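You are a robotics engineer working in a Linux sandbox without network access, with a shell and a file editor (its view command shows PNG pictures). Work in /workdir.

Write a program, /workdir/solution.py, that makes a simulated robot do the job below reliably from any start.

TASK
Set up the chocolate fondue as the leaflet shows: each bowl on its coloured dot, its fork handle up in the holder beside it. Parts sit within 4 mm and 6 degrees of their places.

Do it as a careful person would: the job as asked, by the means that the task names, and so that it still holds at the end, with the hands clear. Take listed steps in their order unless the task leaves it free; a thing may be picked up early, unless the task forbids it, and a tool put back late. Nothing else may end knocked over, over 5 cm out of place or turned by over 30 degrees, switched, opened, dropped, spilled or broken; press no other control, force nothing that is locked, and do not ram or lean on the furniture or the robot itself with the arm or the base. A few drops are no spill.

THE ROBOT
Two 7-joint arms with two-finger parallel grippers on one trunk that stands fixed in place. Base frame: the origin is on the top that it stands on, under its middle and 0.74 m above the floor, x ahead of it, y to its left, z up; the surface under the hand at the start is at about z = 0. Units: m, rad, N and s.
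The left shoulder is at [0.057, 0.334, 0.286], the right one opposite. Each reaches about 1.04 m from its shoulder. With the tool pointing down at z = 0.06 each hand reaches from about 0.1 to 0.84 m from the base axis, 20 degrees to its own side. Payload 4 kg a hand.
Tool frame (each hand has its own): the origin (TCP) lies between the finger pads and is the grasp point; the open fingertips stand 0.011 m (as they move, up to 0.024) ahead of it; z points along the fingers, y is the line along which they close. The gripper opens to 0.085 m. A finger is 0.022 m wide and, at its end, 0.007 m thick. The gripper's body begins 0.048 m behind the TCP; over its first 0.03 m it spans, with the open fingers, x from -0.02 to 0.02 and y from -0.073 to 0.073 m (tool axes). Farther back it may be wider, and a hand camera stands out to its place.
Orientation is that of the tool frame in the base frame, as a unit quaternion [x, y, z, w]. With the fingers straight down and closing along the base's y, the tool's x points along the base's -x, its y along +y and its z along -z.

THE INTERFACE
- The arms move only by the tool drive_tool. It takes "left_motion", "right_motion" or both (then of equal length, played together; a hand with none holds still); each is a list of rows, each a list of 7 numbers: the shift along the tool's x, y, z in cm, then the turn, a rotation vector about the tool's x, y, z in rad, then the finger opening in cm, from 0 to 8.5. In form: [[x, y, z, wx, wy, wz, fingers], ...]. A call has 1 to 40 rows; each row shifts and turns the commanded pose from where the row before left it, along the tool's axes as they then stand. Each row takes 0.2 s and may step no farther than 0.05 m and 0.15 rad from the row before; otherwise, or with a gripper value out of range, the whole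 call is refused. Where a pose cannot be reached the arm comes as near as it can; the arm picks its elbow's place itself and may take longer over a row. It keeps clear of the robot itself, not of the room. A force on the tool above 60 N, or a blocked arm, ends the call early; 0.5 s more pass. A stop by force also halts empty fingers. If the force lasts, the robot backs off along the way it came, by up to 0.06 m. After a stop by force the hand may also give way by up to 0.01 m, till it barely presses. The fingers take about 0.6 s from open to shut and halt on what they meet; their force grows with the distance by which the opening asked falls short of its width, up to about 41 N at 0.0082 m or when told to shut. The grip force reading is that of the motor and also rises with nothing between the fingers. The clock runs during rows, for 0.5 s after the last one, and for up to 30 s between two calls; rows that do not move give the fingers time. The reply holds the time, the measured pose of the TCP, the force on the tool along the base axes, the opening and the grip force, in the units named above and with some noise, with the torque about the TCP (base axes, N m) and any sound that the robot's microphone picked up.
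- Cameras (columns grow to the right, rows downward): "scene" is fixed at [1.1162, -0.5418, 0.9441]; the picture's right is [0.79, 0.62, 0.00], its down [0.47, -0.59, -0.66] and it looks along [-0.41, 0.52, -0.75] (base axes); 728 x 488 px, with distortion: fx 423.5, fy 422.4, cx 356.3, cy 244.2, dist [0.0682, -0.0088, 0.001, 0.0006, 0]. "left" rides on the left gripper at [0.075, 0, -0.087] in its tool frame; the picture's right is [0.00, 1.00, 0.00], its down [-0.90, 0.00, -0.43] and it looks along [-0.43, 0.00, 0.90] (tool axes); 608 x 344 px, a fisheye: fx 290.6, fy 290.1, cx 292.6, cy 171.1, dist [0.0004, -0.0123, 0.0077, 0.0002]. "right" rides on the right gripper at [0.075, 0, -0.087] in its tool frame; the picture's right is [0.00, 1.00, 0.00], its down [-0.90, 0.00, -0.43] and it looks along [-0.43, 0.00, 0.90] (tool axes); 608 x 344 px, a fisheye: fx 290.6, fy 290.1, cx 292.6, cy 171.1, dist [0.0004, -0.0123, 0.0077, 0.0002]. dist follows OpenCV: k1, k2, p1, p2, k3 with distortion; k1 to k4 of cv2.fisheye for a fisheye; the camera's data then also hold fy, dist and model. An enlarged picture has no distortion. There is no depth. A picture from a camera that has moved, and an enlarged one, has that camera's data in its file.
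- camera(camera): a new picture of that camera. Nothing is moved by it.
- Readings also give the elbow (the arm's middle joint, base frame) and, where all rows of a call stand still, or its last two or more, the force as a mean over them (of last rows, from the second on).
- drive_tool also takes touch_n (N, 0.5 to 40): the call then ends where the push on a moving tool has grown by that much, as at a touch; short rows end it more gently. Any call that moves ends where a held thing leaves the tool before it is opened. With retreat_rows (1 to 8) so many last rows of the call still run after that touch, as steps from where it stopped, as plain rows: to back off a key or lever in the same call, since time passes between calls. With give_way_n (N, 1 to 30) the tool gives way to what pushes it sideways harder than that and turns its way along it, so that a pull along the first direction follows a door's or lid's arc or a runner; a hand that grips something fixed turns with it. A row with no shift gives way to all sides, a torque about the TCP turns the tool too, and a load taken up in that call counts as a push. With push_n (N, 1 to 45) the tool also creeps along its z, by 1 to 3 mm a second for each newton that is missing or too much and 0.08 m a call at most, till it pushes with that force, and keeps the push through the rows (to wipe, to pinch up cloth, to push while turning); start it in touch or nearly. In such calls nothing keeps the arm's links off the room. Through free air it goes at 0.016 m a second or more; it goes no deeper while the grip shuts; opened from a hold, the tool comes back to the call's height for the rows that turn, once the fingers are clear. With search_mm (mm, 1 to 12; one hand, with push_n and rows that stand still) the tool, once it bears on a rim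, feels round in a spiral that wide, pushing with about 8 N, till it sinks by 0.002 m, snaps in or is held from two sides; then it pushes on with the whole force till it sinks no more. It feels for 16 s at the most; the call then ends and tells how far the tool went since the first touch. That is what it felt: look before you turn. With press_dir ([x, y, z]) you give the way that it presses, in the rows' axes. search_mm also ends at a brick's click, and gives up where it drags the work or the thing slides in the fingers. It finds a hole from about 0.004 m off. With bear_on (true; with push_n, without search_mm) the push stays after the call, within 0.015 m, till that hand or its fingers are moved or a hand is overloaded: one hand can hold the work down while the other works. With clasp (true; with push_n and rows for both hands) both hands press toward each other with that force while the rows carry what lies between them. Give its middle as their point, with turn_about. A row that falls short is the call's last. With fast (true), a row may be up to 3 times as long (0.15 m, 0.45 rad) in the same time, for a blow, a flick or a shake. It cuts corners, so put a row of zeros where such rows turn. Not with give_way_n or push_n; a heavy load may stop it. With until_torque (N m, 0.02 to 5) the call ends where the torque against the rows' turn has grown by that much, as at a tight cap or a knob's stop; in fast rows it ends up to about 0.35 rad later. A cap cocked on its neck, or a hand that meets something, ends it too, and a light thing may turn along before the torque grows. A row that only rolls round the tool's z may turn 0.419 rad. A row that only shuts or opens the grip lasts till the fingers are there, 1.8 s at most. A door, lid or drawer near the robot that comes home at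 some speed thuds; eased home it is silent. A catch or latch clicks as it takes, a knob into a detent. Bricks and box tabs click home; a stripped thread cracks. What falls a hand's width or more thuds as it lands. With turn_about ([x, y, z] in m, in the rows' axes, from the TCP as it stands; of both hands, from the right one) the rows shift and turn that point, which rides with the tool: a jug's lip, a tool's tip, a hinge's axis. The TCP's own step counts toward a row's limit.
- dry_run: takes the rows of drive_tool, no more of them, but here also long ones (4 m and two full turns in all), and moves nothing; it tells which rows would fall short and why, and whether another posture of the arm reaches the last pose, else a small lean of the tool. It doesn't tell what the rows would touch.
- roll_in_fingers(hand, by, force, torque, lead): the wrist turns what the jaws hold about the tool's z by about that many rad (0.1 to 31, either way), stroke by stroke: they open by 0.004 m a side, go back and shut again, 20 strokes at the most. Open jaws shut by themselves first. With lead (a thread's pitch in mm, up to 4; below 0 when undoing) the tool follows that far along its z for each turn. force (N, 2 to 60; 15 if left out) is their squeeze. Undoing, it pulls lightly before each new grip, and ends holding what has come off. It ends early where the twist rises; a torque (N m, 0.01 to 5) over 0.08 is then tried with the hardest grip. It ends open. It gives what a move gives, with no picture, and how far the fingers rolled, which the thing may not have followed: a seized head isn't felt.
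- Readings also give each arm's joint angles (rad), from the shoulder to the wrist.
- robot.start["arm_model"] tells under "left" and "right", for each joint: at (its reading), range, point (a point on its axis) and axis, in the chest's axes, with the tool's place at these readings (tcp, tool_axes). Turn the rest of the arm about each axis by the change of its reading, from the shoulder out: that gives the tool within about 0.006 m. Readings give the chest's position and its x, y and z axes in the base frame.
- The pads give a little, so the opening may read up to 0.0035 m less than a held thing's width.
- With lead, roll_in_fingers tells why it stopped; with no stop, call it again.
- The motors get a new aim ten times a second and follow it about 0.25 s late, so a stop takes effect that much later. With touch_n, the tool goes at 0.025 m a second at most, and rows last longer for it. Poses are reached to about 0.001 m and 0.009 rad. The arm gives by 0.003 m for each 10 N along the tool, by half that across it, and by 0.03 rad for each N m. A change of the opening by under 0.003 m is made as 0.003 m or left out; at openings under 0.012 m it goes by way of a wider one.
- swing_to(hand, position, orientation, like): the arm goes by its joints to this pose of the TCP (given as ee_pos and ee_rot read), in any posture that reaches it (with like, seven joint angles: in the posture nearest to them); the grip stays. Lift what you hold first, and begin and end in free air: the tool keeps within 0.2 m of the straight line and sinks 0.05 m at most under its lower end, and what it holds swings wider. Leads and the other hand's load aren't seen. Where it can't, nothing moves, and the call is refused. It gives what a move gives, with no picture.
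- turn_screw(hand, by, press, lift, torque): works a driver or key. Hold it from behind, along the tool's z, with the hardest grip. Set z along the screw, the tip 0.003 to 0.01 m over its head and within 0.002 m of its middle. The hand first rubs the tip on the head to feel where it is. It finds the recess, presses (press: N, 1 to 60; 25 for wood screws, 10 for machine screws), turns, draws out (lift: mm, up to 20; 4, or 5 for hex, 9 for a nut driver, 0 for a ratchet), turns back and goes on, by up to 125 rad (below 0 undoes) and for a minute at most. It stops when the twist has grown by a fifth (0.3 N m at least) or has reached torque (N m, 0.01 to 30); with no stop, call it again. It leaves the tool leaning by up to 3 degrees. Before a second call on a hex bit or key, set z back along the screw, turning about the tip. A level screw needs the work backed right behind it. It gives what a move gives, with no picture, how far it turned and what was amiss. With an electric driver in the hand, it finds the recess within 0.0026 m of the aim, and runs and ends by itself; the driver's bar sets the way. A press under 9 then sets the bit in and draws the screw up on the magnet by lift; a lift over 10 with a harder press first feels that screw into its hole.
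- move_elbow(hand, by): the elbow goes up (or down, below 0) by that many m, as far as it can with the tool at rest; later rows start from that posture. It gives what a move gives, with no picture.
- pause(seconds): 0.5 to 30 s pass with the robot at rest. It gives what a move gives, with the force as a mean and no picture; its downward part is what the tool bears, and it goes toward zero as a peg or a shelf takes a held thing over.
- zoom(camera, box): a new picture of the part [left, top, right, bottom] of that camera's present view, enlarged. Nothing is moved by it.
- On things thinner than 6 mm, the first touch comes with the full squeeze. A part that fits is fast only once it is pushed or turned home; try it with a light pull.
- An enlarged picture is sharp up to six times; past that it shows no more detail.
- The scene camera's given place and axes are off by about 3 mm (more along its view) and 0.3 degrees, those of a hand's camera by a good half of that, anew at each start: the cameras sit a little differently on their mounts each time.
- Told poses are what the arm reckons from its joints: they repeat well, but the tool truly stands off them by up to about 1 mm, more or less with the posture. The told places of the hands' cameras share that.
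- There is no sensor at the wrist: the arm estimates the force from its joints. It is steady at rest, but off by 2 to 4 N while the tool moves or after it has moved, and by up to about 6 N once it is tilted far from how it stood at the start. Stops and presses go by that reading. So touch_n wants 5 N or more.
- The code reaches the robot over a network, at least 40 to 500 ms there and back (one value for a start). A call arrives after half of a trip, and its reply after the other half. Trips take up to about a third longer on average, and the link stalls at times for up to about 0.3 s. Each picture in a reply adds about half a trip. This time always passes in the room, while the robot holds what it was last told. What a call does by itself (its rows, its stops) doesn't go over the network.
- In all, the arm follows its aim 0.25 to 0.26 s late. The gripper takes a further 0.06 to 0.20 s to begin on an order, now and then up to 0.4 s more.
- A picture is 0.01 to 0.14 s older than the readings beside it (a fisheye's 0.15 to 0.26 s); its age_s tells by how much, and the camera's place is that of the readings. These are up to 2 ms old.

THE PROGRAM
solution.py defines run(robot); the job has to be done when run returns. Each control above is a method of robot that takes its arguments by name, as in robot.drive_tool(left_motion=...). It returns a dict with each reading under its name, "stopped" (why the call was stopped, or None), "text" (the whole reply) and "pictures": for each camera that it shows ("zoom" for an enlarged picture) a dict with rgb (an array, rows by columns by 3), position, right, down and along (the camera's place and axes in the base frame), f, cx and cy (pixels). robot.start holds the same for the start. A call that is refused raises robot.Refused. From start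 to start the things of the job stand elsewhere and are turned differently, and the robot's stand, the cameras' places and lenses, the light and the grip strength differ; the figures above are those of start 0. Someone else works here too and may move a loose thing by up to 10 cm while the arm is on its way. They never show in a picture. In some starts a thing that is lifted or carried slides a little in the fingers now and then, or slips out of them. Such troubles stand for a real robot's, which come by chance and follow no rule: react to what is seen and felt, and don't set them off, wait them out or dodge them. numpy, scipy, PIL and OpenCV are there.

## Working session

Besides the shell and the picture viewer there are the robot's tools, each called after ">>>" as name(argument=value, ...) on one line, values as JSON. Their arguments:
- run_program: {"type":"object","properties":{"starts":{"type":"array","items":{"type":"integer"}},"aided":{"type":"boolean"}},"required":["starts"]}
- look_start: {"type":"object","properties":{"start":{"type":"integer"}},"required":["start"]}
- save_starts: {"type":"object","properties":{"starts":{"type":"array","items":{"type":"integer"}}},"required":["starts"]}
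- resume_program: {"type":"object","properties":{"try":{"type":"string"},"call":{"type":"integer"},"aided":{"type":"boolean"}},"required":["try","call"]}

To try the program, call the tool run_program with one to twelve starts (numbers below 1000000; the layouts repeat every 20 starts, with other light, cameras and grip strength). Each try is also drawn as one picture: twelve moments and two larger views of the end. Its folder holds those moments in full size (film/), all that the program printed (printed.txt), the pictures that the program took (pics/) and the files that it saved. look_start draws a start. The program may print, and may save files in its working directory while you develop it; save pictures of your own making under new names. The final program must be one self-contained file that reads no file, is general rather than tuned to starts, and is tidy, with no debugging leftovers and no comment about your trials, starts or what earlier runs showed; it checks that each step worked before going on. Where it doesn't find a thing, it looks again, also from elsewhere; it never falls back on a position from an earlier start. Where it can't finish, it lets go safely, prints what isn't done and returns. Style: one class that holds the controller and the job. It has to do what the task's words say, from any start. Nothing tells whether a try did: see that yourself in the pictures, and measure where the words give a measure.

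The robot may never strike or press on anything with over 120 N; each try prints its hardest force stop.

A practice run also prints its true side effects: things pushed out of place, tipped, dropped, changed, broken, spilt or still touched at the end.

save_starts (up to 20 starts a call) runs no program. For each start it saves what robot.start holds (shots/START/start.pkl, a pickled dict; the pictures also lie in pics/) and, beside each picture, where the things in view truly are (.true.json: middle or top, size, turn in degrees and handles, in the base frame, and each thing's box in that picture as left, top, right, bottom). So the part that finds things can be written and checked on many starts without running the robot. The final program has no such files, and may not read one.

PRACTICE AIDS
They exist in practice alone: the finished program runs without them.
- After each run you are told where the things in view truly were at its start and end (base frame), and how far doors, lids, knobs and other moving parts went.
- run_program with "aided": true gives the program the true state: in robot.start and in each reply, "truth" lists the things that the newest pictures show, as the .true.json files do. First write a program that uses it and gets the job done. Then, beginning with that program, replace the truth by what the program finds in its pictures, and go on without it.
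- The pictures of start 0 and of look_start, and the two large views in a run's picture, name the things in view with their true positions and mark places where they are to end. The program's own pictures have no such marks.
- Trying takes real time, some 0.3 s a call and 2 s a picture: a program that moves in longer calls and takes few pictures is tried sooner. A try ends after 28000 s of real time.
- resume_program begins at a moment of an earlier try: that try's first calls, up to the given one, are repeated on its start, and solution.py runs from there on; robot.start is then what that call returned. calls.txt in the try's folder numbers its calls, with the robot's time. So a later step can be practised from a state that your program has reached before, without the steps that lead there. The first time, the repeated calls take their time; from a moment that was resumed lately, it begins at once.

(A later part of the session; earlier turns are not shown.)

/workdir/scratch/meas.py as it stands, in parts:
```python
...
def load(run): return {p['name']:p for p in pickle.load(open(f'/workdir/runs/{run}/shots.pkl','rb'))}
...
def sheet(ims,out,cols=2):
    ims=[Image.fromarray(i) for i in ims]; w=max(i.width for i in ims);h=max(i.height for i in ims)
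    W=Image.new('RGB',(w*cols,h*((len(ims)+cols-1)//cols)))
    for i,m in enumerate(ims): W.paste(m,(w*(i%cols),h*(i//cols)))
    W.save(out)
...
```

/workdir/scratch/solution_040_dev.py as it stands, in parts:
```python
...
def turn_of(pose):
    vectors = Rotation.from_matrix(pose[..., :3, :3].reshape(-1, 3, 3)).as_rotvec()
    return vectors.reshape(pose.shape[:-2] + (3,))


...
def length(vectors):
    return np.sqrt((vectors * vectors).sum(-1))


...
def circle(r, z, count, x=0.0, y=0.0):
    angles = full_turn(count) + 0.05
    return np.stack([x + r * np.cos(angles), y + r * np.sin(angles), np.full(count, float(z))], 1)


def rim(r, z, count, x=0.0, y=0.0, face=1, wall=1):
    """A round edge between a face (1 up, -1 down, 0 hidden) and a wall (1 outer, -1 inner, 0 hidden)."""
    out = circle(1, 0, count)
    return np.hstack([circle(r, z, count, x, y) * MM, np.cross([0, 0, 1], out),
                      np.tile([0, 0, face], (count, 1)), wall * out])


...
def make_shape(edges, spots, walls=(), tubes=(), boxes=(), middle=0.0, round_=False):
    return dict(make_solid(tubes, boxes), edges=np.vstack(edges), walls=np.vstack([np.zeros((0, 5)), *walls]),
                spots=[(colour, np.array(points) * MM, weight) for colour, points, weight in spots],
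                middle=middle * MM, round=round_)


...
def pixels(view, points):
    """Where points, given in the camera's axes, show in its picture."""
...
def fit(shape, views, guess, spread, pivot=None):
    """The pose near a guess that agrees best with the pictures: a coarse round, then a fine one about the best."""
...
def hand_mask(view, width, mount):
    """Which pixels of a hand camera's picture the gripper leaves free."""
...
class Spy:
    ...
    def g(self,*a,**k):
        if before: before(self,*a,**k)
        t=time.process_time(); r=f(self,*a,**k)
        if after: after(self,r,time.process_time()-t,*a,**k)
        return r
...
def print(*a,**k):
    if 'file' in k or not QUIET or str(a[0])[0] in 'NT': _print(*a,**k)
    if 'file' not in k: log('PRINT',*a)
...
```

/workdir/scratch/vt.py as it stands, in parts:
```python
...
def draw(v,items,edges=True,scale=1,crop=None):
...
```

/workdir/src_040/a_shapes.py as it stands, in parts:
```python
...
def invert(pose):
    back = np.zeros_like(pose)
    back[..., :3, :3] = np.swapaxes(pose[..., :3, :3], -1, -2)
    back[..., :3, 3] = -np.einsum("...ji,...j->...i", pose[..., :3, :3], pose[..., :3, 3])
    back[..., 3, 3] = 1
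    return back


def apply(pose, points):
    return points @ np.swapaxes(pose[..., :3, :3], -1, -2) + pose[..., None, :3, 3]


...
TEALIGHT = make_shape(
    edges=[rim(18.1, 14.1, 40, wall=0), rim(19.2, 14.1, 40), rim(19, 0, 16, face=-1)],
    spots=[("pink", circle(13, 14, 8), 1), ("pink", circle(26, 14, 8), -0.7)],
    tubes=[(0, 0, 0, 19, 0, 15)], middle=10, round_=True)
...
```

```bash
cd /workdir/scratch && cat > t5.py <<'E'
from vt import *
K=pickle.load(open('tl.pkl','rb')); ims=[]
for d,m,v in K[-14::5]:
    v['rgb']=cv2.imdecode(v['rgb'],1); v['maps']={}; v['free']=hand_mask(v,v['width'],v['mount'])
    c=pixels(v,apply(invert(v['pose'])@m['result']['pose'],np.array([[0,0,.008]])))[0]; crop=(c[0]-105,c[1]-105,c[0]+105,c[1]+105)
    ims.append(draw(v,[],False,2,crop)); ims.append(draw(v,[(TEALIGHT,m['result']['pose'])],True,2,crop))
sheet([cv2.resize(i,(420,420)) for i in ims[0::2]+ims[1::2]],'a.png',3)
print([t for t in v['truth'] if 'tealight' in t['name']])
E
python3 t5.py; grep -n "^def rim" -A14 ../src/a_shapes.py;  grep -n "^def wall" -A8 ../src/a_shapes.py
```

```text
[{'name': 'pink tealight', 'centre': [0.401, 0.033, 0.06], 'size': [0.038, 0.038, 0.016], 'yaw': 48.0, 'tilt': 0, 'foot_top_z': [0.052, 0.068]}]
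133:def rim(r, z, count, x=0.0, y=0.0, face=1, wall=1):
134-    """A round edge between a face (1 up, -1 down, 0 hidden) and a wall (1 outer, -1 inner, 0 hidden)."""
135-    out = circle(1, 0, count)
136-    return np.hstack([circle(r, z, count, x, y) * MM, np.cross([0, 0, 1], out),
137-                      np.tile([0, 0, face], (count, 1)), wall * out])
138-
139-
140-def border(half_x, half_y, z, count, x=0.0, y=0.0):
141-    """The four upper edges of a box."""
142-    rows = []
143-    for out, side in ((np.array([1, 0, 0]), np.array([0, 1, 0])), (np.array([0, 1, 0]), np.array([1, 0, 0]))):
144-        for sign in (-1, 1):
145-            for share in np.linspace(-0.88, 0.88, count):
146-                point = (sign * out + share * side) * [half_x, half_y, 0] + [x, y, z]
147-                rows.append([*point * MM, *side, 0, 0, 1, 0, 0, 0])
151:def wall(r, low, high, count, x=0.0, y=0.0):
152-    return np.array([[x * MM, y * MM, z * MM, r * MM, side]
153-                     for z in np.linspace(low, high, count) for side in (-1, 1)])
154-
155-
156-def rod(low, high, count, x=0.0, y=0.0):
157-    return np.array([[x, y, z] for z in np.linspace(low, high, count)])
158-
159-
```

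View /workdir/scratch/a.png

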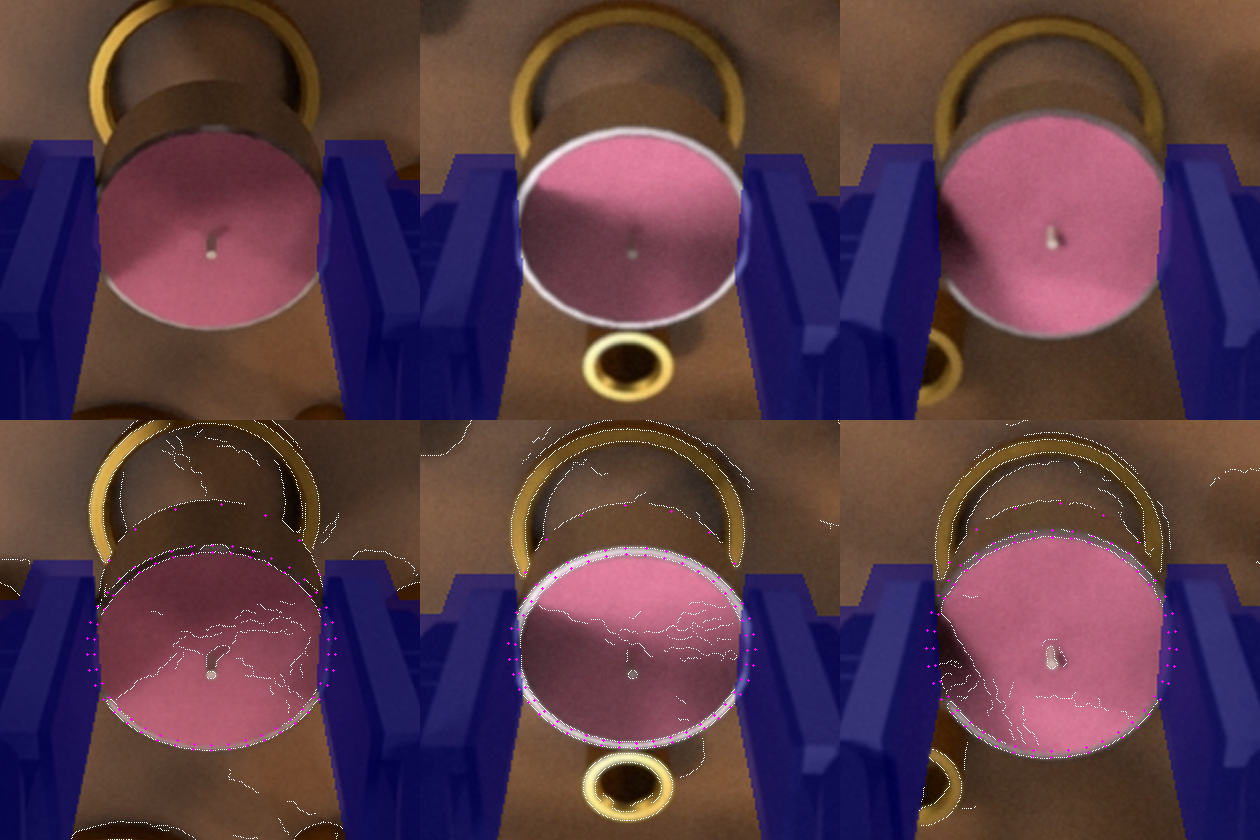

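```bash
cd /workdir/scratch && cat > t6.py <<'E'
from vt import *
K=pickle.load(open('tl.pkl','rb'))
for d,m,v in K: v['rgb']=cv2.imdecode(v['rgb'],1); v['maps']={}; v['free']=hand_mask(v,v['width'],v['mount'])
def test(label,edges):
    sh=make_shape(edges=edges,spots=[("pink", circle(13, 16, 8), 1), ("pink", circle(26, 16, 8), -0.7)],tubes=[(0,0,0,19,0,16)],middle=10,round_=True); r=[]
    for d,m,v in K:
        t=[t for t in v['truth'] if 'tealight' in t['name']][0]; g=m['guess'].copy()
        g[:3,3]=np.array(t['centre'])-.008*g[:3,2]
        f=fit(sh,[v],g,m['spread'],m['pivot']); e=(apply(f['pose'],np.array([[0,0,.008]]))[0]-t['centre'])*1000@v['tool'][v['hand']][:3,:3]
        r.append([*e,f['edge'],np.degrees(turn_of(f['pose']@invert(g)))@v['tool'][v['hand']][:3,1]])
    r=np.array(r); print(label,r.mean(0).round(2),r.std(0).round(2),flush=True)
test('old',[rim(18.1,14.1,40,wall=0),rim(19.2,14.1,40),rim(19,0,16,face=-1)])
for rw,zw,rc,zc,zb in [(18.1,15.5,19.2,15,0),(18.1,15.7,19.1,15.3,0),(18.1,15.5,19.1,15,.5),(18.2,15.5,19.2,14.8,.5),(18.1,15,19.2,14.5,0),(18,16,19,15.5,.5),(18.1,15.7,19.2,15,1),(18.2,15.2,19.3,14.7,.7)]:
    test((rw,zw,rc,zc,zb),[rim(rw,zw,40,wall=0),rim(rc,zc,40),rim(19,zb,16,face=-1)])
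E
python3 t6.py
```

```text
old [-1.12 -0.05 -0.42  0.81 -0.29] [0.52 0.41 0.35 0.1  0.42]
(18.1, 15.5, 19.2, 15, 0) [-0.69 -0.    0.19  0.82  0.12] [0.56 0.35 0.49 0.09 0.43]
(18.1, 15.7, 19.1, 15.3, 0) [-0.66 -0.    0.35  0.83 -0.17] [0.57 0.37 0.57 0.09 0.42]
(18.1, 15.5, 19.1, 15, 0.5) [-0.54 -0.03 -0.01  0.83  0.08] [0.58 0.37 0.53 0.08 0.58]
(18.2, 15.5, 19.2, 14.8, 0.5) [-0.64 -0.02  0.09  0.83  0.36] [0.58 0.31 0.79 0.08 0.68]
(18.1, 15, 19.2, 14.5, 0) [-0.81  0.01 -0.15  0.82  0.05] [0.48 0.36 0.49 0.09 0.51]
(18, 16, 19, 15.5, 0.5) [-0.42 -0.04  0.26  0.83 -0.25] [0.55 0.39 0.54 0.09 0.51]
(18.1, 15.7, 19.2, 15, 1) [-0.57 -0.01  0.17  0.81  0.22] [0.55 0.31 0.67 0.08 0.58]
(18.2, 15.2, 19.3, 14.7, 0.7) [-0.89 -0.    0.21  0.81  0.22] [0.63 0.32 0.61 0.08 0.47]
```

```bash
cd /workdir/scratch && cat > t7.py <<'E'
from vt import *
import os
K=pickle.load(open('tl.pkl','rb')); H=[]
for d,m,v in K:
    D=pickle.load(open(d+'/dev.pkl','rb'))
    for q in D['meas']:
        w=D['views'][q['views'][0]]
        if q['name']=='tealight' and len(q['views'])==1 and q['pivot'] is None and w['id']==v['id']-1: H.append((d,q,w))
pickle.dump(H,open('th.pkl','wb')); print(len(H))
E
python3 t7.py; cat > t6.py <<'E'
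from vt import *
from multiprocessing import Pool
K=pickle.load(open('tl.pkl','rb')); H={d:(m,v) for d,m,v in pickle.load(open('th.pkl','rb'))}
for v in [k[2] for k in K]+[h[1] for h in H.values()]: v['rgb']=cv2.imdecode(v['rgb'],1); v['maps']={}; v['free']=hand_mask(v,v['width'],v['mount'])
def test(p):
    rw,zw,rc,zc,rb,zb=p
    sh=make_shape(edges=[rim(rw,zw,40,wall=0),rim(rc,zc,40),rim(rb,zb,16,face=-1)],spots=[("pink", circle(13, 16, 8), 1), ("pink", circle(26, 16, 8), -0.7)],tubes=[(0,0,0,19,0,16)],middle=10,round_=True); r=[]
    for d,m,v in K:
        if d not in H: continue
        q,w=H[d]; f0=fit(sh,[w],q['guess'],q['spread']); g=m['guess']@invert(q['result']['pose'])@f0['pose']
        f=fit(sh,[v],g,m['spread'],m['pivot']); row=[]
        for ff,vv in ((f0,w),(f,v)):
            t=[t for t in vv['truth'] if 'tealight' in t['name']][0]
            row+=[*(apply(ff['pose'],np.array([[0,0,.008]]))[0]-t['centre'])*1000@vv['tool'][vv['hand']][:3,:3],ff['edge']]
        r.append(row)
    r=np.array(r); return f"{p} {r.mean(0).round(2)} {r.std(0).round(2)[[0,2,4,6]]}"
for s in Pool(2).imap(test,[(18.1,14.1,19.2,14.1,19,0),(18,16,19,15.5,19,.5),(17.9,15.8,18.9,15.2,18.9,.5),(17.8,15.8,18.8,15.2,18.8,.3),(17.8,16,18.9,15.4,19,.5),(17.9,16,19,15.2,19,0),(17.7,15.6,18.8,15,18.8,.3),(18,16.4,19,15.8,19,.3),(17.8,16.3,18.8,15.7,18.8,.3)]): print(s)
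E
python3 t6.py
```

```text
41
(18.1, 14.1, 19.2, 14.1, 19, 0) [-0.42 -0.07 -0.74  0.76 -0.89 -0.06 -0.66  0.81] [1.02 1.4  1.1  0.8 ]
(18, 16, 19, 15.5, 19, 0.5) [ 0.18 -0.1  -0.77  0.79 -0.14 -0.06 -0.16  0.83] [1.02 1.47 1.05 1.07]
(17.9, 15.8, 18.9, 15.2, 18.9, 0.5) [ 0.23 -0.13 -1.01  0.78  0.13 -0.05 -0.71  0.83] [0.99 1.42 0.89 0.98]
(17.8, 15.8, 18.8, 15.2, 18.8, 0.3) [ 0.28 -0.11 -1.14  0.76  0.32 -0.05 -0.98  0.83] [1.06 1.52 0.86 0.94]
(17.8, 16, 18.9, 15.4, 19, 0.5) [ 0.33 -0.11 -0.99  0.76  0.1  -0.03 -0.59  0.83] [0.97 1.38 0.91 0.92]
(17.9, 16, 19, 15.2, 19, 0) [ 0.18 -0.11 -0.86  0.78 -0.19 -0.05 -0.3   0.82] [0.98 1.41 1.03 1.11]
(17.7, 15.6, 18.8, 15, 18.8, 0.3) [ 0.24 -0.13 -1.19  0.74  0.43 -0.04 -1.34  0.82] [1.11 1.52 0.84 0.79]
(18, 16.4, 19, 15.8, 19, 0.3) [ 0.28 -0.12 -0.76  0.79 -0.15 -0.08  0.08  0.83] [0.99 1.44 1.06 1.09]
(17.8, 16.3, 18.8, 15.7, 18.8, 0.3) [ 0.45 -0.13 -1.05  0.77  0.31 -0.06 -0.63  0.83] [0.99 1.42 0.9  0.98]
```

```bash
cd /workdir && n=$(grep -n "PRINT blue fork: test set-down" runs/040_start2/log.txt | head -1 | cut -d: -f1); sed -n "$n,$((n+500))p" runs/040_start2/log.txt | awk '/PUT left blue/{print; exit} {print}' | grep -E "spot|plan|touch_n|PRINT|PUT|fork \[[0-9]+\] |drive . 1 " | cut -c1-135; echo; n=$(grep -n "REVIEW" runs/040_start12/log.txt | head -1 | cut -d: -f1); sed -n "$n,$((n+900))p" runs/040_start12/log.txt | awk '/TAKE red/{exit} {print}' | grep -E "spot|PRINT|FIND|INSTALL|placed|pot \[.*err\[-?[0-9]\.., -?[0-9]\.., " | cut -c1-135 | head -24
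```

```text
1917.1 #775 PRINT blue fork: test set-down
1959.8 #778    drive l 30 {'touch_n': 8} [470.0, 247.0, 41.0] err [1.6, -0.3, 40.9] 0.003 w11.6 F [-0.3, -0.2, 1.2] 
1960.8 #779    drive l 1  [469.0, 248.0, 41.0] err [-1.1, 0.4, 0.0] 0.000 w18.4 F [0.4, 0.2, 0.4] 
1966.0 #782    drive l 1  [499.0, 226.0, 211.0] err [-0.1, 0.2, -0.3] 0.000 w85.3 F [1.4, -0.3, 0.1] 
1968.8 #785  spot blue fork 1.0894183284509171 4.3s [354.1, 365.1, 5.7]
1968.8 #785  plan left blue fork 0.015 3.5 4.4s (np.int64(24), np.int64(3))
1980.0 #787   m1498 blue fork [244] e0.72 p0.80 s0.99 d [0.0, 1.1, -0.0] [-0.0, -0.0, -0.5] err[1.1, 0.4, 0.0] tilt 90
1981.7 #788    drive l 1  [464.0, 247.0, 95.0] err [-0.0, -0.9, 0.0] 0.005 w18.0 F [0.6, -0.5, 0.6] 
1985.0 #790    drive l 7 {'touch_n': 9} [463.0, 248.0, 40.0] err [-0.1, -0.1, 2.9] 0.008 w18.0 F [-1.9, 0.7, 8.3] 
1986.5 #791    drive l 6 {'touch_n': 9} [462.0, 249.0, 40.0] err [-0.7, 0.8, 15.1] 0.012 w18.0 F [-1.1, -0.5, 5.1] 
1986.5 #791 PRINT blue fork: the fingers didn't close on the blue fork
1990.1 #793    drive l 1  [449.0, 265.0, 223.0] err [0.1, -0.3, -0.2] 0.002 w84.7 F [-0.2, -0.1, 0.2] 
1993.7 #796  spot blue fork 1.0755921848779393 4.2s [354.3, 365.6, 5.1]
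2000.6 #797  plan right blue fork 0.015 3.5 1.9s (np.int64(24), np.int64(4))
2007.9 #799   m1516 blue fork [247] e0.68 p0.80 s0.99 d [-3.3, -1.8, -0.0] [-0.0, -0.0, 1.2] err[-0.5, -0.5, -1.0] tilt 90
2009.4 #800    drive r 1  [470.0, 240.0, 94.0] err [-0.1, -0.2, 0.9] 0.002 w18.4 F [-0.2, 0.7, 0.3] 
2012.9 #802    drive r 7 {'touch_n': 9} [468.0, 246.0, 40.0] err [1.7, 0.5, 4.1] 0.006 w18.4 F [0.8, -0.1, 5.3] 
2014.5 #803    drive r 6 {'touch_n': 9} [470.0, 249.0, 40.0] err [5.2, 2.7, 15.5] 0.026 w18.0 F [1.5, 0.1, 3.2] 
2014.5 #803 PRINT blue fork: the fingers didn't close on the blue fork
2025.5 #808  spot blue fork 1.18317473385678 4.0s [354.6, 365.7, 5.6]
2032.2 #809  plan right blue fork 0.015 3.5 1.9s (np.int64(24), np.int64(12))
2041.2 #811    drive r 1  [459.0, 255.0, 94.0] err [-0.1, -0.1, -0.1] 0.000 w85.3 F [0.9, 1.1, 0.8] 
2041.2 #812   m1533 blue fork [250] e0.69 p0.80 s0.99 d [-0.0, 0.3, 0.1] [0.0, 0.0, -0.4] err[1.2, -0.2, -0.3] tilt 90
2042.9 #813    drive r 1  [460.0, 255.0, 94.0] err [0.6, 0.3, 0.4] 0.002 w17.7 F [0.5, -0.2, 1.5] 
2046.3 #815    drive r 7 {'touch_n': 9} [451.0, 259.0, 37.0] err [-0.1, -1.0, -0.0] 0.004 w17.7 F [1.8, -0.8, -0.4] 
2047.8 #816    drive r 5 {'touch_n': 9} [451.0, 262.0, 26.0] err [0.3, 1.0, 0.1] 0.010 w17.7 F [0.1, -1.0, -1.1] 
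2048.8 #817    drive r 1  [451.0, 262.0, 26.0] err [0.0, 0.0, 0.3] 0.000 w11.6 F [0.2, -1.1, -0.9] 
2050.8 #818 PUT right blue fork
2074.9 #825    drive r 7 {'touch_n': 8} [592.0, 86.0, 219.0] err [0.1, 0.0, -0.0] 0.004 w11.6 F [2.0, -0.4, 0.1] 
2076.3 #826    drive r 4 {'touch_n': 8} [592.0, 85.0, 212.0] err [0.4, -0.4, -0.2] 0.005 w11.6 F [2.3, -0.1, 0.1] 
2077.7 #827    drive r 4 {'touch_n': 8} [592.0, 86.0, 209.0] err [-0.2, -0.3, 0.7] 0.007 w11.6 F [2.4, -0.9, -0.4] 
2081.4 #828    drive r 16 {'touch_n': 8} [592.0, 86.0, 168.0] err [-0.4, -0.2, 0.6] 0.004 w11.6 F [-1.0, 0.0, -0.2] 
2085.2 #830    drive r 6 {'touch_n': 8} [597.0, 76.0, 161.0] err [-0.2, 0.2, 11.3] 0.007 w11.6 F [-0.6, 1.1, -3.1] 
2086.2 #831    drive r 1  [597.0, 76.0, 161.0] err [0.2, -0.2, 0.1] 0.003 w30.3 F [-0.4, 0.6, -2.6] 
2092.7 #834    drive r 1  [594.0, 50.0, 173.0] err [0.0, 0.0, 0.0] 0.003 w0.0 F [0.4, -2.4, -0.6] 
2108.4 #842 PRINT blue fork: the blue fork doesn't stand in its place
2130.1 #847    drive l 1  [599.0, 85.0, 235.0] err [0.0, 0.2, 0.6] 0.003 w30.3 F [0.6, -0.5, 1.4] 
2133.1 #848    drive l 12 {'touch_n': 7} [601.0, 97.0, 190.0] err [0.4, -0.9, -0.4] 0.002 w30.3 F [1.8, 0.4, 1.7] 
2145.5 #854    drive l 1  [594.0, 155.0, 312.0] err [0.0, 0.0, 0.3] 0.000 w85.3 F [0.4, 0.1, -1.9] 
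2150.3 #857  plan left yellow fork 0.015 3.5 3.8s (np.int64(24), np.int64(4))
2159.0 #859   m1543 yellow fork [259] e0.81 p0.80 s0.99 d [-0.3, 2.0, -0.0] [-0.0, 0.0, -0.6] err[0.5, 0.9, -0.6] tilt 90
2160.7 #860    drive l 1  [666.0, 348.0, 112.0] err [0.5, -0.4, 0.2] 0.002 w17.7 F [-0.8, 0.3, -0.4] 
2164.1 #862    drive l 7 {'touch_n': 9} [658.0, 348.0, 54.0] err [-0.3, -1.2, 0.6] 0.003 w17.7 F [-0.9, 0.5, 0.8] 
2165.7 #863    drive l 5 {'touch_n': 9} [657.0, 349.0, 42.0] err [0.6, -0.0, -0.1] 0.007 w17.7 F [0.5, 0.3, 0.2] 
2166.8 #864    drive l 1  [657.0, 349.0, 41.0] err [0.0, 0.0, -0.1] 0.000 w11.6 F [0.3, 0.1, 0.0] 
2168.8 #865 PUT left yellow fork
2186.7 #873    drive l 1  [435.0, 129.0, 254.0] err [0.0, -0.1, 0.0] 0.006 w11.6 F [-2.0, -1.0, 0.1] 
2193.8 #875    drive r 1  [454.0, 65.0, 276.0] err [0.0, 0.0, 0.1] 0.000 w85.3 F [-0.5, 0.4, -2.7] 
2200.6 #879    drive l 7 {'touch_n': 8} [435.0, 129.0, 240.0] err [0.4, 0.9, -0.1] 0.008 w11.6 F [-2.5, -1.7, 0.0] 
2201.9 #880    drive l 4 {'touch_n': 8} [434.0, 128.0, 235.0] err [-0.3, -0.1, 0.7] 0.004 w11.6 F [-2.7, -1.6, 1.9] 
2203.3 #881    drive l 4 {'touch_n': 8} [434.0, 128.0, 230.0] err [-0.5, -0.2, -0.3] 0.004 w11.6 F [-2.4, -2.0, 0.7] 
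2207.1 #882    drive l 16 {'touch_n': 8} [434.0, 128.0, 190.0] err [-0.3, -0.2, 0.5] 0.004 w11.6 F [-4.1, -1.5, 0.2] 
2215.6 #885    drive l 1  [425.0, 65.0, 210.0] err [0.8, -2.1, 1.0] 0.012 w30.3 F [-2.4, 0.3, 0.3] 
2233.6 #893 PRINT yellow fork: the yellow fork doesn't stand in its place
2240.0 #895  plan left yellow fork 0.015 3.5 2.6s (np.int64(11), np.int64(5))
2245.6 #897    drive l 1  [436.0, 122.0, 256.0] err [0.0, 0.0, -0.1] 0.000 w85.3 F [-2.0, 0.1, -1.3] 
2245.6 #898   m1551 yellow fork [265] e0.75 p0.81 s0.99 d [-0.2, 0.6, 0.8] [0.1, 0.0, 0.0] err[0.3, 0.1, 1.4] tilt 22
2247.3 #899    drive l 1  [436.0, 122.0, 256.0] err [-0.2, -0.0, -0.0] 0.002 w18.4 F [-1.8, 0.2, -1.3] 
2250.6 #901    drive l 7 {'touch_n': 9} [428.0, 77.0, 221.0] err [0.0, -0.9, 0.6] 0.008 w18.4 F [-2.5, -0.4, -1.2] 
2252.2 #902    drive l 5 {'touch_n': 9} [426.0, 70.0, 214.0] err [0.1, 1.0, 0.5] 0.003 w18.4 F [-2.6, 0.6, 0.5] 
2253.4 #903    drive l 1  [427.0, 70.0, 214.0] err [0.2, 0.1, 0.1] 0.002 w11.9 F [-2.0, 0.9, 0.5] 
2255.3 #904 PUT left yellow fork
2264.4 #908    drive r 1  [458.0, 64.0, 274.0] err [-0.3, -0.1, -0.1] 0.001 w85.3 F [1.2, -0.2, 0.8] 
2270.0 #911    drive r 1  [406.0, 68.0, 275.0] err [0.5, 0.8, -0.0] 0.006 w85.3 F [1.4, 0.9, 0.9] 
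2272.9 #913    drive l 6 {'touch_n': 8} [435.0, 130.0, 245.0] err [0.2, -0.3, -0.2] 0.005 w11.9 F [-2.9, -1.1, 0.5] 
2274.3 #914    drive l 4 {'touch_n': 8} [435.0, 130.0, 240.0] err [0.2, 0.0, 0.6] 0.006 w11.9 F [-3.0, -0.4, 0.5] 
2275.7 #915    drive l 4 {'touch_n': 8} [435.0, 130.0, 234.0] err [-0.1, 0.1, -1.0] 0.009 w11.9 F [-2.7, -0.1, 0.6] 
2279.5 #916    drive l 16 {'touch_n': 8} [434.0, 129.0, 194.0] err [-0.5, -1.3, -0.3] 0.003 w11.9 F [-3.0, -0.5, -0.1] 
2283.5 #918    drive l 7 {'touch_n': 8} [438.0, 143.0, 184.0] err [0.6, -0.2, 8.1] 0.013 w11.9 F [-3.3, -2.1, 0.0] 
2284.7 #919    drive l 1  [437.0, 144.0, 184.0] err [-0.3, 0.8, -0.1] 0.008 w29.6 F [-3.5, -2.8, -0.5] 
2291.1 #922    drive l 1  [454.0, 161.0, 173.0] err [0.0, -0.1, -0.2] 0.007 w0.0 F [-3.1, -0.5, -0.1] 
2313.0 #931 PRINT yellow fork: the yellow fork doesn't stand in its place
2335.1 #940    drive l 1  [423.0, 112.0, 236.0] err [-0.2, 0.1, -0.4] 0.005 w0.0 F [0.5, 0.3, 0.8] 
2336.5 #941    drive l 1  [423.0, 112.0, 236.0] err [0.1, 0.0, 0.1] 0.003 w84.7 F [0.3, -0.2, 0.3] 
2338.5 #943    drive l 1  [423.0, 112.0, 236.0] err [0.2, -0.3, 0.4] 0.002 w29.6 F [0.2, -0.1, 0.3] 
2341.2 #944    drive l 11 {'touch_n': 7} [423.0, 112.0, 190.0] err [-0.1, -0.1, -0.8] 0.004 w29.6 F [-1.0, 0.0, 0.0] 
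2355.8 #950    drive l 1  [472.0, 141.0, 311.0] err [-0.1, 0.0, -0.1] 0.000 w84.7 F [-0.9, -0.3, 0.2] 
2365.9 #955 PRINT yellow fork: the yellow fork doesn't stand in its place
2371.2 #958    drive l 1  [453.0, 102.0, 233.0] err [0.2, -0.4, -0.1] 0.009 w30.3 F [1.7, -0.1, -0.3] 
2374.0 #959    drive l 11 {'touch_n': 7} [442.0, 108.0, 190.0] err [0.5, -0.5, -0.2] 0.004 w30.3 F [0.5, 0.3, -0.5] 
2388.8 #965    drive l 1  [471.0, 140.0, 311.0] err [-0.1, 0.0, 0.0] 0.000 w85.3 F [-0.4, 0.8, -0.9] 
2398.8 #970 PRINT yellow fork: the yellow fork doesn't stand in its place
2403.9 #973    drive l 1  [440.0, 102.0, 234.0] err [0.2, -0.3, 0.2] 0.002 w29.6 F [0.9, -1.0, 0.4] 
2406.7 #974    drive l 11 {'touch_n': 7} [428.0, 109.0, 191.0] err [-0.5, 0.3, 0.2] 0.003 w29.6 F [-0.2, 0.2, -0.4] 
2421.3 #980    drive l 1  [472.0, 141.0, 311.0] err [0.0, 0.0, -0.3] 0.000 w84.7 F [0.4, 0.4, -1.7] 
2431.1 #985 PRINT yellow fork: the yellow fork doesn't stand in its place
2436.8 #988    drive l 1  [456.0, 101.0, 233.0] err [0.3, -0.1, 0.2] 0.003 w30.3 F [0.7, 0.3, -0.8] 
2439.6 #989    drive l 11 {'touch_n': 7} [444.0, 106.0, 190.0] err [0.0, -0.3, -0.2] 0.003 w30.3 F [1.1, -0.7, 0.3] 
2454.1 #995    drive l 1  [472.0, 140.0, 311.0] err [-0.1, -0.1, 0.1] 0.000 w84.7 F [-0.7, -0.2, -0.2] 
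2464.3 #1000 PRINT yellow fork: the yellow fork doesn't stand in its place
2469.4 #1003    drive l 1  [439.0, 102.0, 233.0] err [0.2, -0.2, -0.2] 0.003 w30.3 F [0.9, 0.8, -0.1] 
2472.2 #1004    drive l 11 {'touch_n': 7} [427.0, 107.0, 190.0] err [-0.1, -0.2, 0.2] 0.006 w30.3 F [-0.8, 0.9, 0.2] 
2487.0 #1010    drive l 1  [472.0, 140.0, 311.0] err [0.0, -0.1, -0.1] 0.002 w85.3 F [-0.8, 0.3, -1.2] 
2496.8 #1015 PRINT yellow fork: the yellow fork doesn't stand in its place
2502.5 #1018    drive l 1  [455.0, 102.0, 234.0] err [0.4, 0.0, 0.2] 0.003 w30.3 F [0.7, 1.3, 1.4] 
2505.2 #1019    drive l 11 {'touch_n': 7} [443.0, 106.0, 190.0] err [0.5, -0.7, -0.4] 0.004 w30.3 F [1.1, 1.0, -0.2] 
2519.8 #1025    drive l 1  [471.0, 140.0, 310.0] err [-0.1, -0.1, -0.2] 0.003 w85.3 F [-1.3, 0.7, -0.6] 
2530.0 #1030 PRINT yellow fork: the yellow fork doesn't stand in its place
2535.1 #1033    drive l 1  [436.0, 103.0, 233.0] err [0.2, -0.3, -0.2] 0.001 w29.9 F [-0.6, 0.4, -0.8] 
2537.8 #1034    drive l 11 {'touch_n': 7} [425.0, 109.0, 190.0] err [0.6, 0.2, -0.3] 0.005 w29.9 F [0.2, 0.6, 1.0] 
2552.8 #1040    drive l 1  [472.0, 140.0, 311.0] err [0.0, 0.0, -0.3] 0.000 w85.3 F [-0.4, -0.3, -1.8] 
2562.8 #1045 PRINT yellow fork: the yellow fork doesn't stand in its place
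2568.3 #1048    drive l 1  [458.0, 100.0, 233.0] err [-0.0, -0.1, -0.2] 0.002 w29.9 F [0.0, 1.0, -0.3] 
2571.1 #1049    drive l 11 {'touch_n': 7} [446.0, 106.0, 190.0] err [0.3, 0.2, -0.2] 0.006 w29.9 F [0.3, 0.1, 0.7] 
2585.7 #1055    drive l 1  [473.0, 140.0, 311.0] err [-0.1, 0.0, -0.2] 0.005 w85.3 F [-1.0, 1.0, -0.6] 

3335.9 #1117   m2204 pot [347, 348] e0.43 p1.00 s0.99 d [0.4, -0.5, 0.2] [0.8, 0.2, 0.0] err[3.0, -2.7, -16.0] tilt 40
3335.9 #1117   m2205 pot [347, 348] e0.51 p0.99 s0.99 d [1.6, 1.8, 6.6] [5.7, 1.8, 0.0] err[5.0, -3.1, -9.8] tilt 40
3335.9 #1117   m2206 pot [347, 348] e0.52 p0.99 s0.99 d [0.0, -0.2, 0.6] [0.2, -0.1, 0.0] err[5.0, -3.3, -9.2] tilt 40
3335.9 #1117 INSTALL pot
3335.9 #1117  placed pot True 0.3mm 0.1deg TRUE 16.5mm 40deg
3345.9 #1121   m2210 pot [349, 350] e0.28 p0.99 s0.99 d [1.9, -0.9, 1.4] [0.2, 0.7, -0.0] err[3.8, -2.7, -15.4] tilt 40
3345.9 #1121   m2211 pot [349, 350] e0.31 p0.98 s0.99 d [4.8, 5.0, 1.3] [6.7, -2.8, 0.0] err[4.9, -0.2, -15.8] tilt 40
3352.0 #1123   m2213 pot [349, 350, 351] e0.28 p0.98 s0.99 d [1.4, -1.1, 1.2] [-0.1, 1.3, -0.0] err[3.6, -2.6, -15.9] tilt 40
3352.0 #1123   m2214 pot [349, 350, 351] e0.37 p0.93 s0.99 d [-6.0, 2.8, 5.9] [8.2, 13.1, -0.0] err[2.5, -3.1, -12.3] tilt 40
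3352.0 #1123 PRINT pot: the pot doesn't stand in its place
3352.0 #1123 INSTALL pot
3352.0 #1123 FIND pot
3361.2 #1127   m2215 pot [352, 353] e0.43 p0.92 s0.99 d [4.1, -3.3, 0.8] [1.3, 1.4, 0.0] err[6.1, -5.5, -16.3] tilt 40
3361.2 #1127   m2216 pot [352, 353] e0.51 p0.92 s0.99 d [-2.1, 2.6, 5.7] [7.3, 9.1, -0.0] err[4.0, -2.8, -12.0] tilt 40
3361.2 #1127   m2217 pot [352, 353] e0.51 p0.91 s0.99 d [0.2, -0.3, 0.5] [-0.4, -0.3, -0.0] err[4.1, -2.9, -11.4] tilt 40
3361.2 #1127  spot pot 0.8130294385122635 16.1s [456.3, 121.2, 21.4]
3383.4 #1131   m2266 pot [354, 355] e0.36 p0.96 s0.99 d [1.4, 0.2, 1.2] [0.2, 0.7, -0.0] err[3.0, -1.4, -15.9] tilt 40
3383.4 #1131   m2267 pot [354, 355] e0.38 p0.97 s0.99 d [0.1, -5.0, 3.5] [-5.2, 2.4, -0.0] err[2.7, -3.7, -13.7] tilt 40
3383.4 #1131   m2297 pot [354, 355] e0.44 p0.92 s0.78 d [7.5, -4.6, 2.6] [-2.8, -12.3, 0.0] err[-1.8, 7.1, -65.7] tilt 40
3383.4 #1131   m2298 pot [354, 355] e0.42 p0.89 s0.76 d [0.8, -1.7, 1.8] [-1.8, -0.9, -0.3] err[-1.5, 6.4, -64.0] tilt 40
3383.4 #1131  spot pot 0 13.2s 0
3404.5 #1135   m2308 pot [356, 357] e0.42 p0.79 s0.69 d [0.4, -4.2, 0.1] [1.4, 0.0, 0.0] err[1.7, -6.5, -17.0] tilt 40
3404.5 #1135   m2309 pot [356, 357] e0.67 p0.78 s0.76 d [-4.4, -3.0, 3.8] [0.8, 16.1, -0.0] err[5.3, -4.9, -14.5] tilt 40
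3404.5 #1135   m2310 pot [356, 357] e0.68 p0.78 s0.75 d [-0.5, 0.1, -0.2] [0.2, 0.4, -0.0] err[5.0, -4.9, -14.8] tilt 40
```

```bash
cd /workdir/scratch && cat > t7.py <<'E'
from vt import *
D=pickle.load(open('/workdir/runs/040_start12/dev.pkl','rb')); last={}
for v in D['views']:
    for t in v['truth'] or []:
        if t['name'] in('fondue pot','fondue board','pot ring','green fondue fork'):
            s=(np.array(t['centre']),t['tilt']); o=last.get(t['name'])
            if o is None or length(s[0]-o[0])>.003 or abs(s[1]-o[1])>3:
                if v['id']>70: print(v['id'],v['call'],t['name'],t['centre'],t['tilt'],'prev seen',o and o[2])
            last[t['name']]=(*s,v['call'])
E
python3 t7.py
```

```text
180 573 green fondue fork [0.402, -0.08, 0.174] 1 prev seen 558
182 585 green fondue fork [0.404, -0.1, 0.126] 16 prev seen 575
310 967 fondue pot [0.477, -0.01, 0.121] 40 prev seen 958
380 1200 fondue pot [0.475, -0.012, 0.168] 23 prev seen 1192
381 1202 fondue pot [0.476, -0.012, 0.165] 4 prev seen 1200
382 1211 fondue pot [0.478, -0.011, 0.105] 0 prev seen 1202
529 1508 green fondue fork [0.403, -0.091, 0.103] 8 prev seen 1506
533 1528 green fondue fork [0.403, -0.078, 0.104] 2 prev seen 1519
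537 1548 green fondue fork [0.403, -0.085, 0.104] 1 prev seen 1539
```

```bash
cd /workdir && awk '{n=substr($2,2)+0} n>=955&&n<=967' runs/040_start12/log.txt | grep -v holder | cut -c1-170; cd scratch; cat > t8.py <<'E'
from vt import *
D=pickle.load(open('/workdir/runs/040_start12/dev.pkl','rb'))
sheet([cv2.resize(cv2.imdecode(D['views'][i]['rgb'],1),(420,420)) for i in (308,309,310)],'a.png',3)
v=D['views'][309]; print(v['tool']['left'].round(3))
E
python3 t8.py
```

```text
2920.9 #955    elbow left [-0.03, 0.65, -0.17, 1.84, -0.96, 1.27, 2.44]
2920.9 #955  plan left yellow fork 0.015 3.5 2.8s (np.int64(9), np.int64(5))
2925.7 #956    drive l 5  [412.0, 74.0, 256.0] err [0.8, 0.7, -0.4] 0.006 w30.3 F [0.4, -1.7, -1.0] 
2927.4 #957    drive l 1  [411.0, 74.0, 256.0] err [-0.1, -0.1, -0.2] 0.003 w85.1 F [0.4, -1.7, -0.9] 
2927.4 #958   m2148 yellow fork [309] e0.74 p0.99 s0.99 d [0.4, 1.1, 0.2] [0.0, -0.0, 0.0] err[1.4, 0.5, 0.7] tilt 21
2929.7 #959    drive l 1  [411.0, 74.0, 256.0] err [0.3, -0.2, -0.0] 0.002 w17.8 F [0.4, -1.6, -0.8] 
2931.4 #960    drive l 4  [399.0, 46.0, 232.0] err [-0.5, 0.3, -0.3] 0.005 w17.8 F [0.9, 0.4, -1.1] 
2933.9 #961    drive l 7 {'touch_n': 9} [394.0, 33.0, 221.0] err [0.2, 0.5, 0.1] 0.005 w18.1 F [0.3, -1.0, 0.2] 
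2935.8 #962    drive l 5 {'touch_n': 9} [390.0, 23.0, 213.0] err [-0.3, -0.4, -0.6] 0.005 w18.1 F [0.6, -0.5, 0.3] 
2937.1 #963    drive l 1  [390.0, 23.0, 214.0] err [0.2, -0.2, 0.5] 0.000 w11.8 F [0.8, -0.6, 0.7] 
2939.5 #964    drive l 7  [391.0, 23.0, 269.0] err [0.7, 0.0, 0.4] 0.006 w11.8 F [-0.7, 0.2, -2.8] 
2939.5 #964 PUT left yellow fork
2942.2 #965    drive l 8  [413.0, 75.0, 258.0] err [0.2, 0.2, 0.2] 0.005 w11.8 F [-0.3, -1.5, -1.4] 
2949.0 #966    drive r 28  [410.0, 12.0, 270.0] err [0.5, 0.4, -0.6] 0.004 w85.1 F [-1.3, 1.8, 0.8] [0.8, 0.4, 0.3, 1.6, -0.4, 1.1, -1.8]
[[-0.227 -0.926 -0.3    0.411]
 [-0.564  0.377 -0.735  0.074]
 [ 0.794  0.002 -0.608  0.256]
 [ 0.     0.     0.     1.   ]]
```

View /workdir/scratch/a.png

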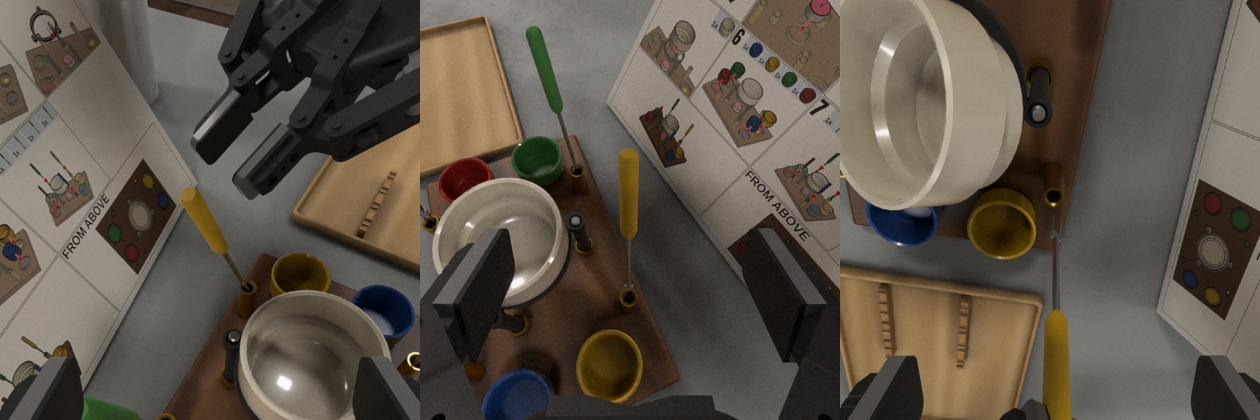

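```bash
cd /workdir && sed -n '/^ *96[4-7][ :.]/p' runs/040_start12/calls.txt | cut -c1-300; awk '{n=substr($2,2)+0} n>=948&&n<=954' runs/040_start12/log.txt | grep -E "drive|swing|elbow" | cut -c1-170; cd scratch; cat > t8.py <<'E'
from vt import *
D=pickle.load(open('/workdir/runs/040_start12/dev.pkl','rb'))
for i in (300,305,306,307,308,309,310,311,312,320):
    v=D['views'][i]; print(i,v['call'],v['hand'],[(t['name'][:9],t['centre'],t['yaw'],t['tilt']) for t in v['truth'] if t['name'] in('fondue pot','pot ring','red fondue fork','blue fondue fork')])
sheet([cv2.resize(cv2.imdecode(D['views'][i]['rgb'],1),(600,600)) for i in (311,313)],'a.png',2)
E
python3 t8.py
```

```text
964 2939.5 s drive_tool
965 2942.2 s drive_tool
966 2949.0 s drive_tool
967 2949.5 s zoom
2902.1 #948    drive r 9  [296.0, 20.0, 307.0] err [0.2, -0.2, -0.5] 0.006 w85.1 F [-2.0, 4.3, -0.8] 
2908.5 #950    drive r 23  [413.0, -122.0, 255.0] err [-1.0, -0.9, 0.0] 0.006 w85.1 F [-2.2, 3.2, 0.3] [-0.2, 0.5, -0.0, 1.9, -1.0, 1.3, 2.4]
2913.1 #952    drive r 9  [461.0, -105.0, 255.0] err [0.4, 0.0, -0.1] 0.013 w85.1 F [-1.8, 2.0, 1.9] 
2919.0 #954    drive r 15  [422.0, -421.0, 320.0] err [1.7, -0.8, -0.4] 0.007 w85.1 F [0.6, 1.7, -0.2] [-0.1, 0.2, 0.2, 1.6, -0.0, 1.3, 1.9]
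2919.0 #954    elbow right [-0.06, 0.16, 0.23, 1.65, -0.04, 1.34, 1.87]
300 892 right [('pot ring', [0.472, -0.01, 0.098], 90.0, 0), ('fondue po', [0.48, -0.01, 0.105], 88.0, 0), ('red fondu', [0.55, -0.108, 0.129], -11.0, 22), ('blue fond', [0.555, 0.058, 0.175], -33.0, 2)]
305 939 right [('pot ring', [0.472, -0.01, 0.098], 90.0, 0), ('fondue po', [0.48, -0.01, 0.105], 88.0, 0), ('red fondu', [0.551, -0.108, 0.129], -10.0, 22), ('blue fond', [0.555, 0.058, 0.104], -29.0, 1)]
306 949 right [('pot ring', [0.47, -0.012, 0.098], 91.0, 0), ('fondue po', [0.479, -0.011, 0.105], 89.0, 0), ('red fondu', [0.553, -0.108, 0.128], -4.0, 21), ('blue fond', [0.549, 0.053, 0.103], -28.0, 7)]
307 951 right [('pot ring', [0.47, -0.012, 0.098], 91.0, 0), ('fondue po', [0.479, -0.011, 0.105], 89.0, 0), ('red fondu', [0.553, -0.108, 0.128], -4.0, 21), ('blue fond', [0.549, 0.053, 0.103], -28.0, 7)]
308 953 right [('pot ring', [0.47, -0.012, 0.098], 91.0, 0), ('fondue po', [0.479, -0.011, 0.105], 89.0, 0), ('red fondu', [0.553, -0.108, 0.128], -4.0, 21), ('blue fond', [0.549, 0.053, 0.103], -28.0, 7)]
309 958 left [('pot ring', [0.47, -0.012, 0.098], 91.0, 0), ('fondue po', [0.479, -0.011, 0.105], 89.0, 0), ('red fondu', [0.553, -0.108, 0.128], -4.0, 21), ('blue fond', [0.549, 0.053, 0.103], -28.0, 7)]
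310 967 right [('pot ring', [0.471, -0.011, 0.098], 91.0, 0), ('fondue po', [0.477, -0.01, 0.121], 101.0, 40), ('red fondu', [0.553, -0.108, 0.128], -4.0, 21), ('blue fond', [0.549, 0.053, 0.103], -28.0, 7)]
311 970 right [('pot ring', [0.471, -0.011, 0.098], 91.0, 0), ('fondue po', [0.477, -0.01, 0.121], 101.0, 40), ('red fondu', [0.553, -0.108, 0.128], -4.0, 21), ('blue fond', [0.549, 0.053, 0.103], -28.0, 7)]
312 984 right [('pot ring', [0.471, -0.011, 0.098], 91.0, 0), ('fondue po', [0.477, -0.01, 0.121], 101.0, 40), ('red fondu', [0.553, -0.108, 0.128], -4.0, 21), ('blue fond', [0.549, 0.053, 0.103], -28.0, 7)]
320 1017 left [('pot ring', [0.471, -0.011, 0.098], 91.0, 0), ('fondue po', [0.477, -0.01, 0.121], 101.0, 40), ('red fondu', [0.553, -0.108, 0.128], -4.0, 21), ('blue fond', [0.549, 0.053, 0.103], -28.0, 7)]
```

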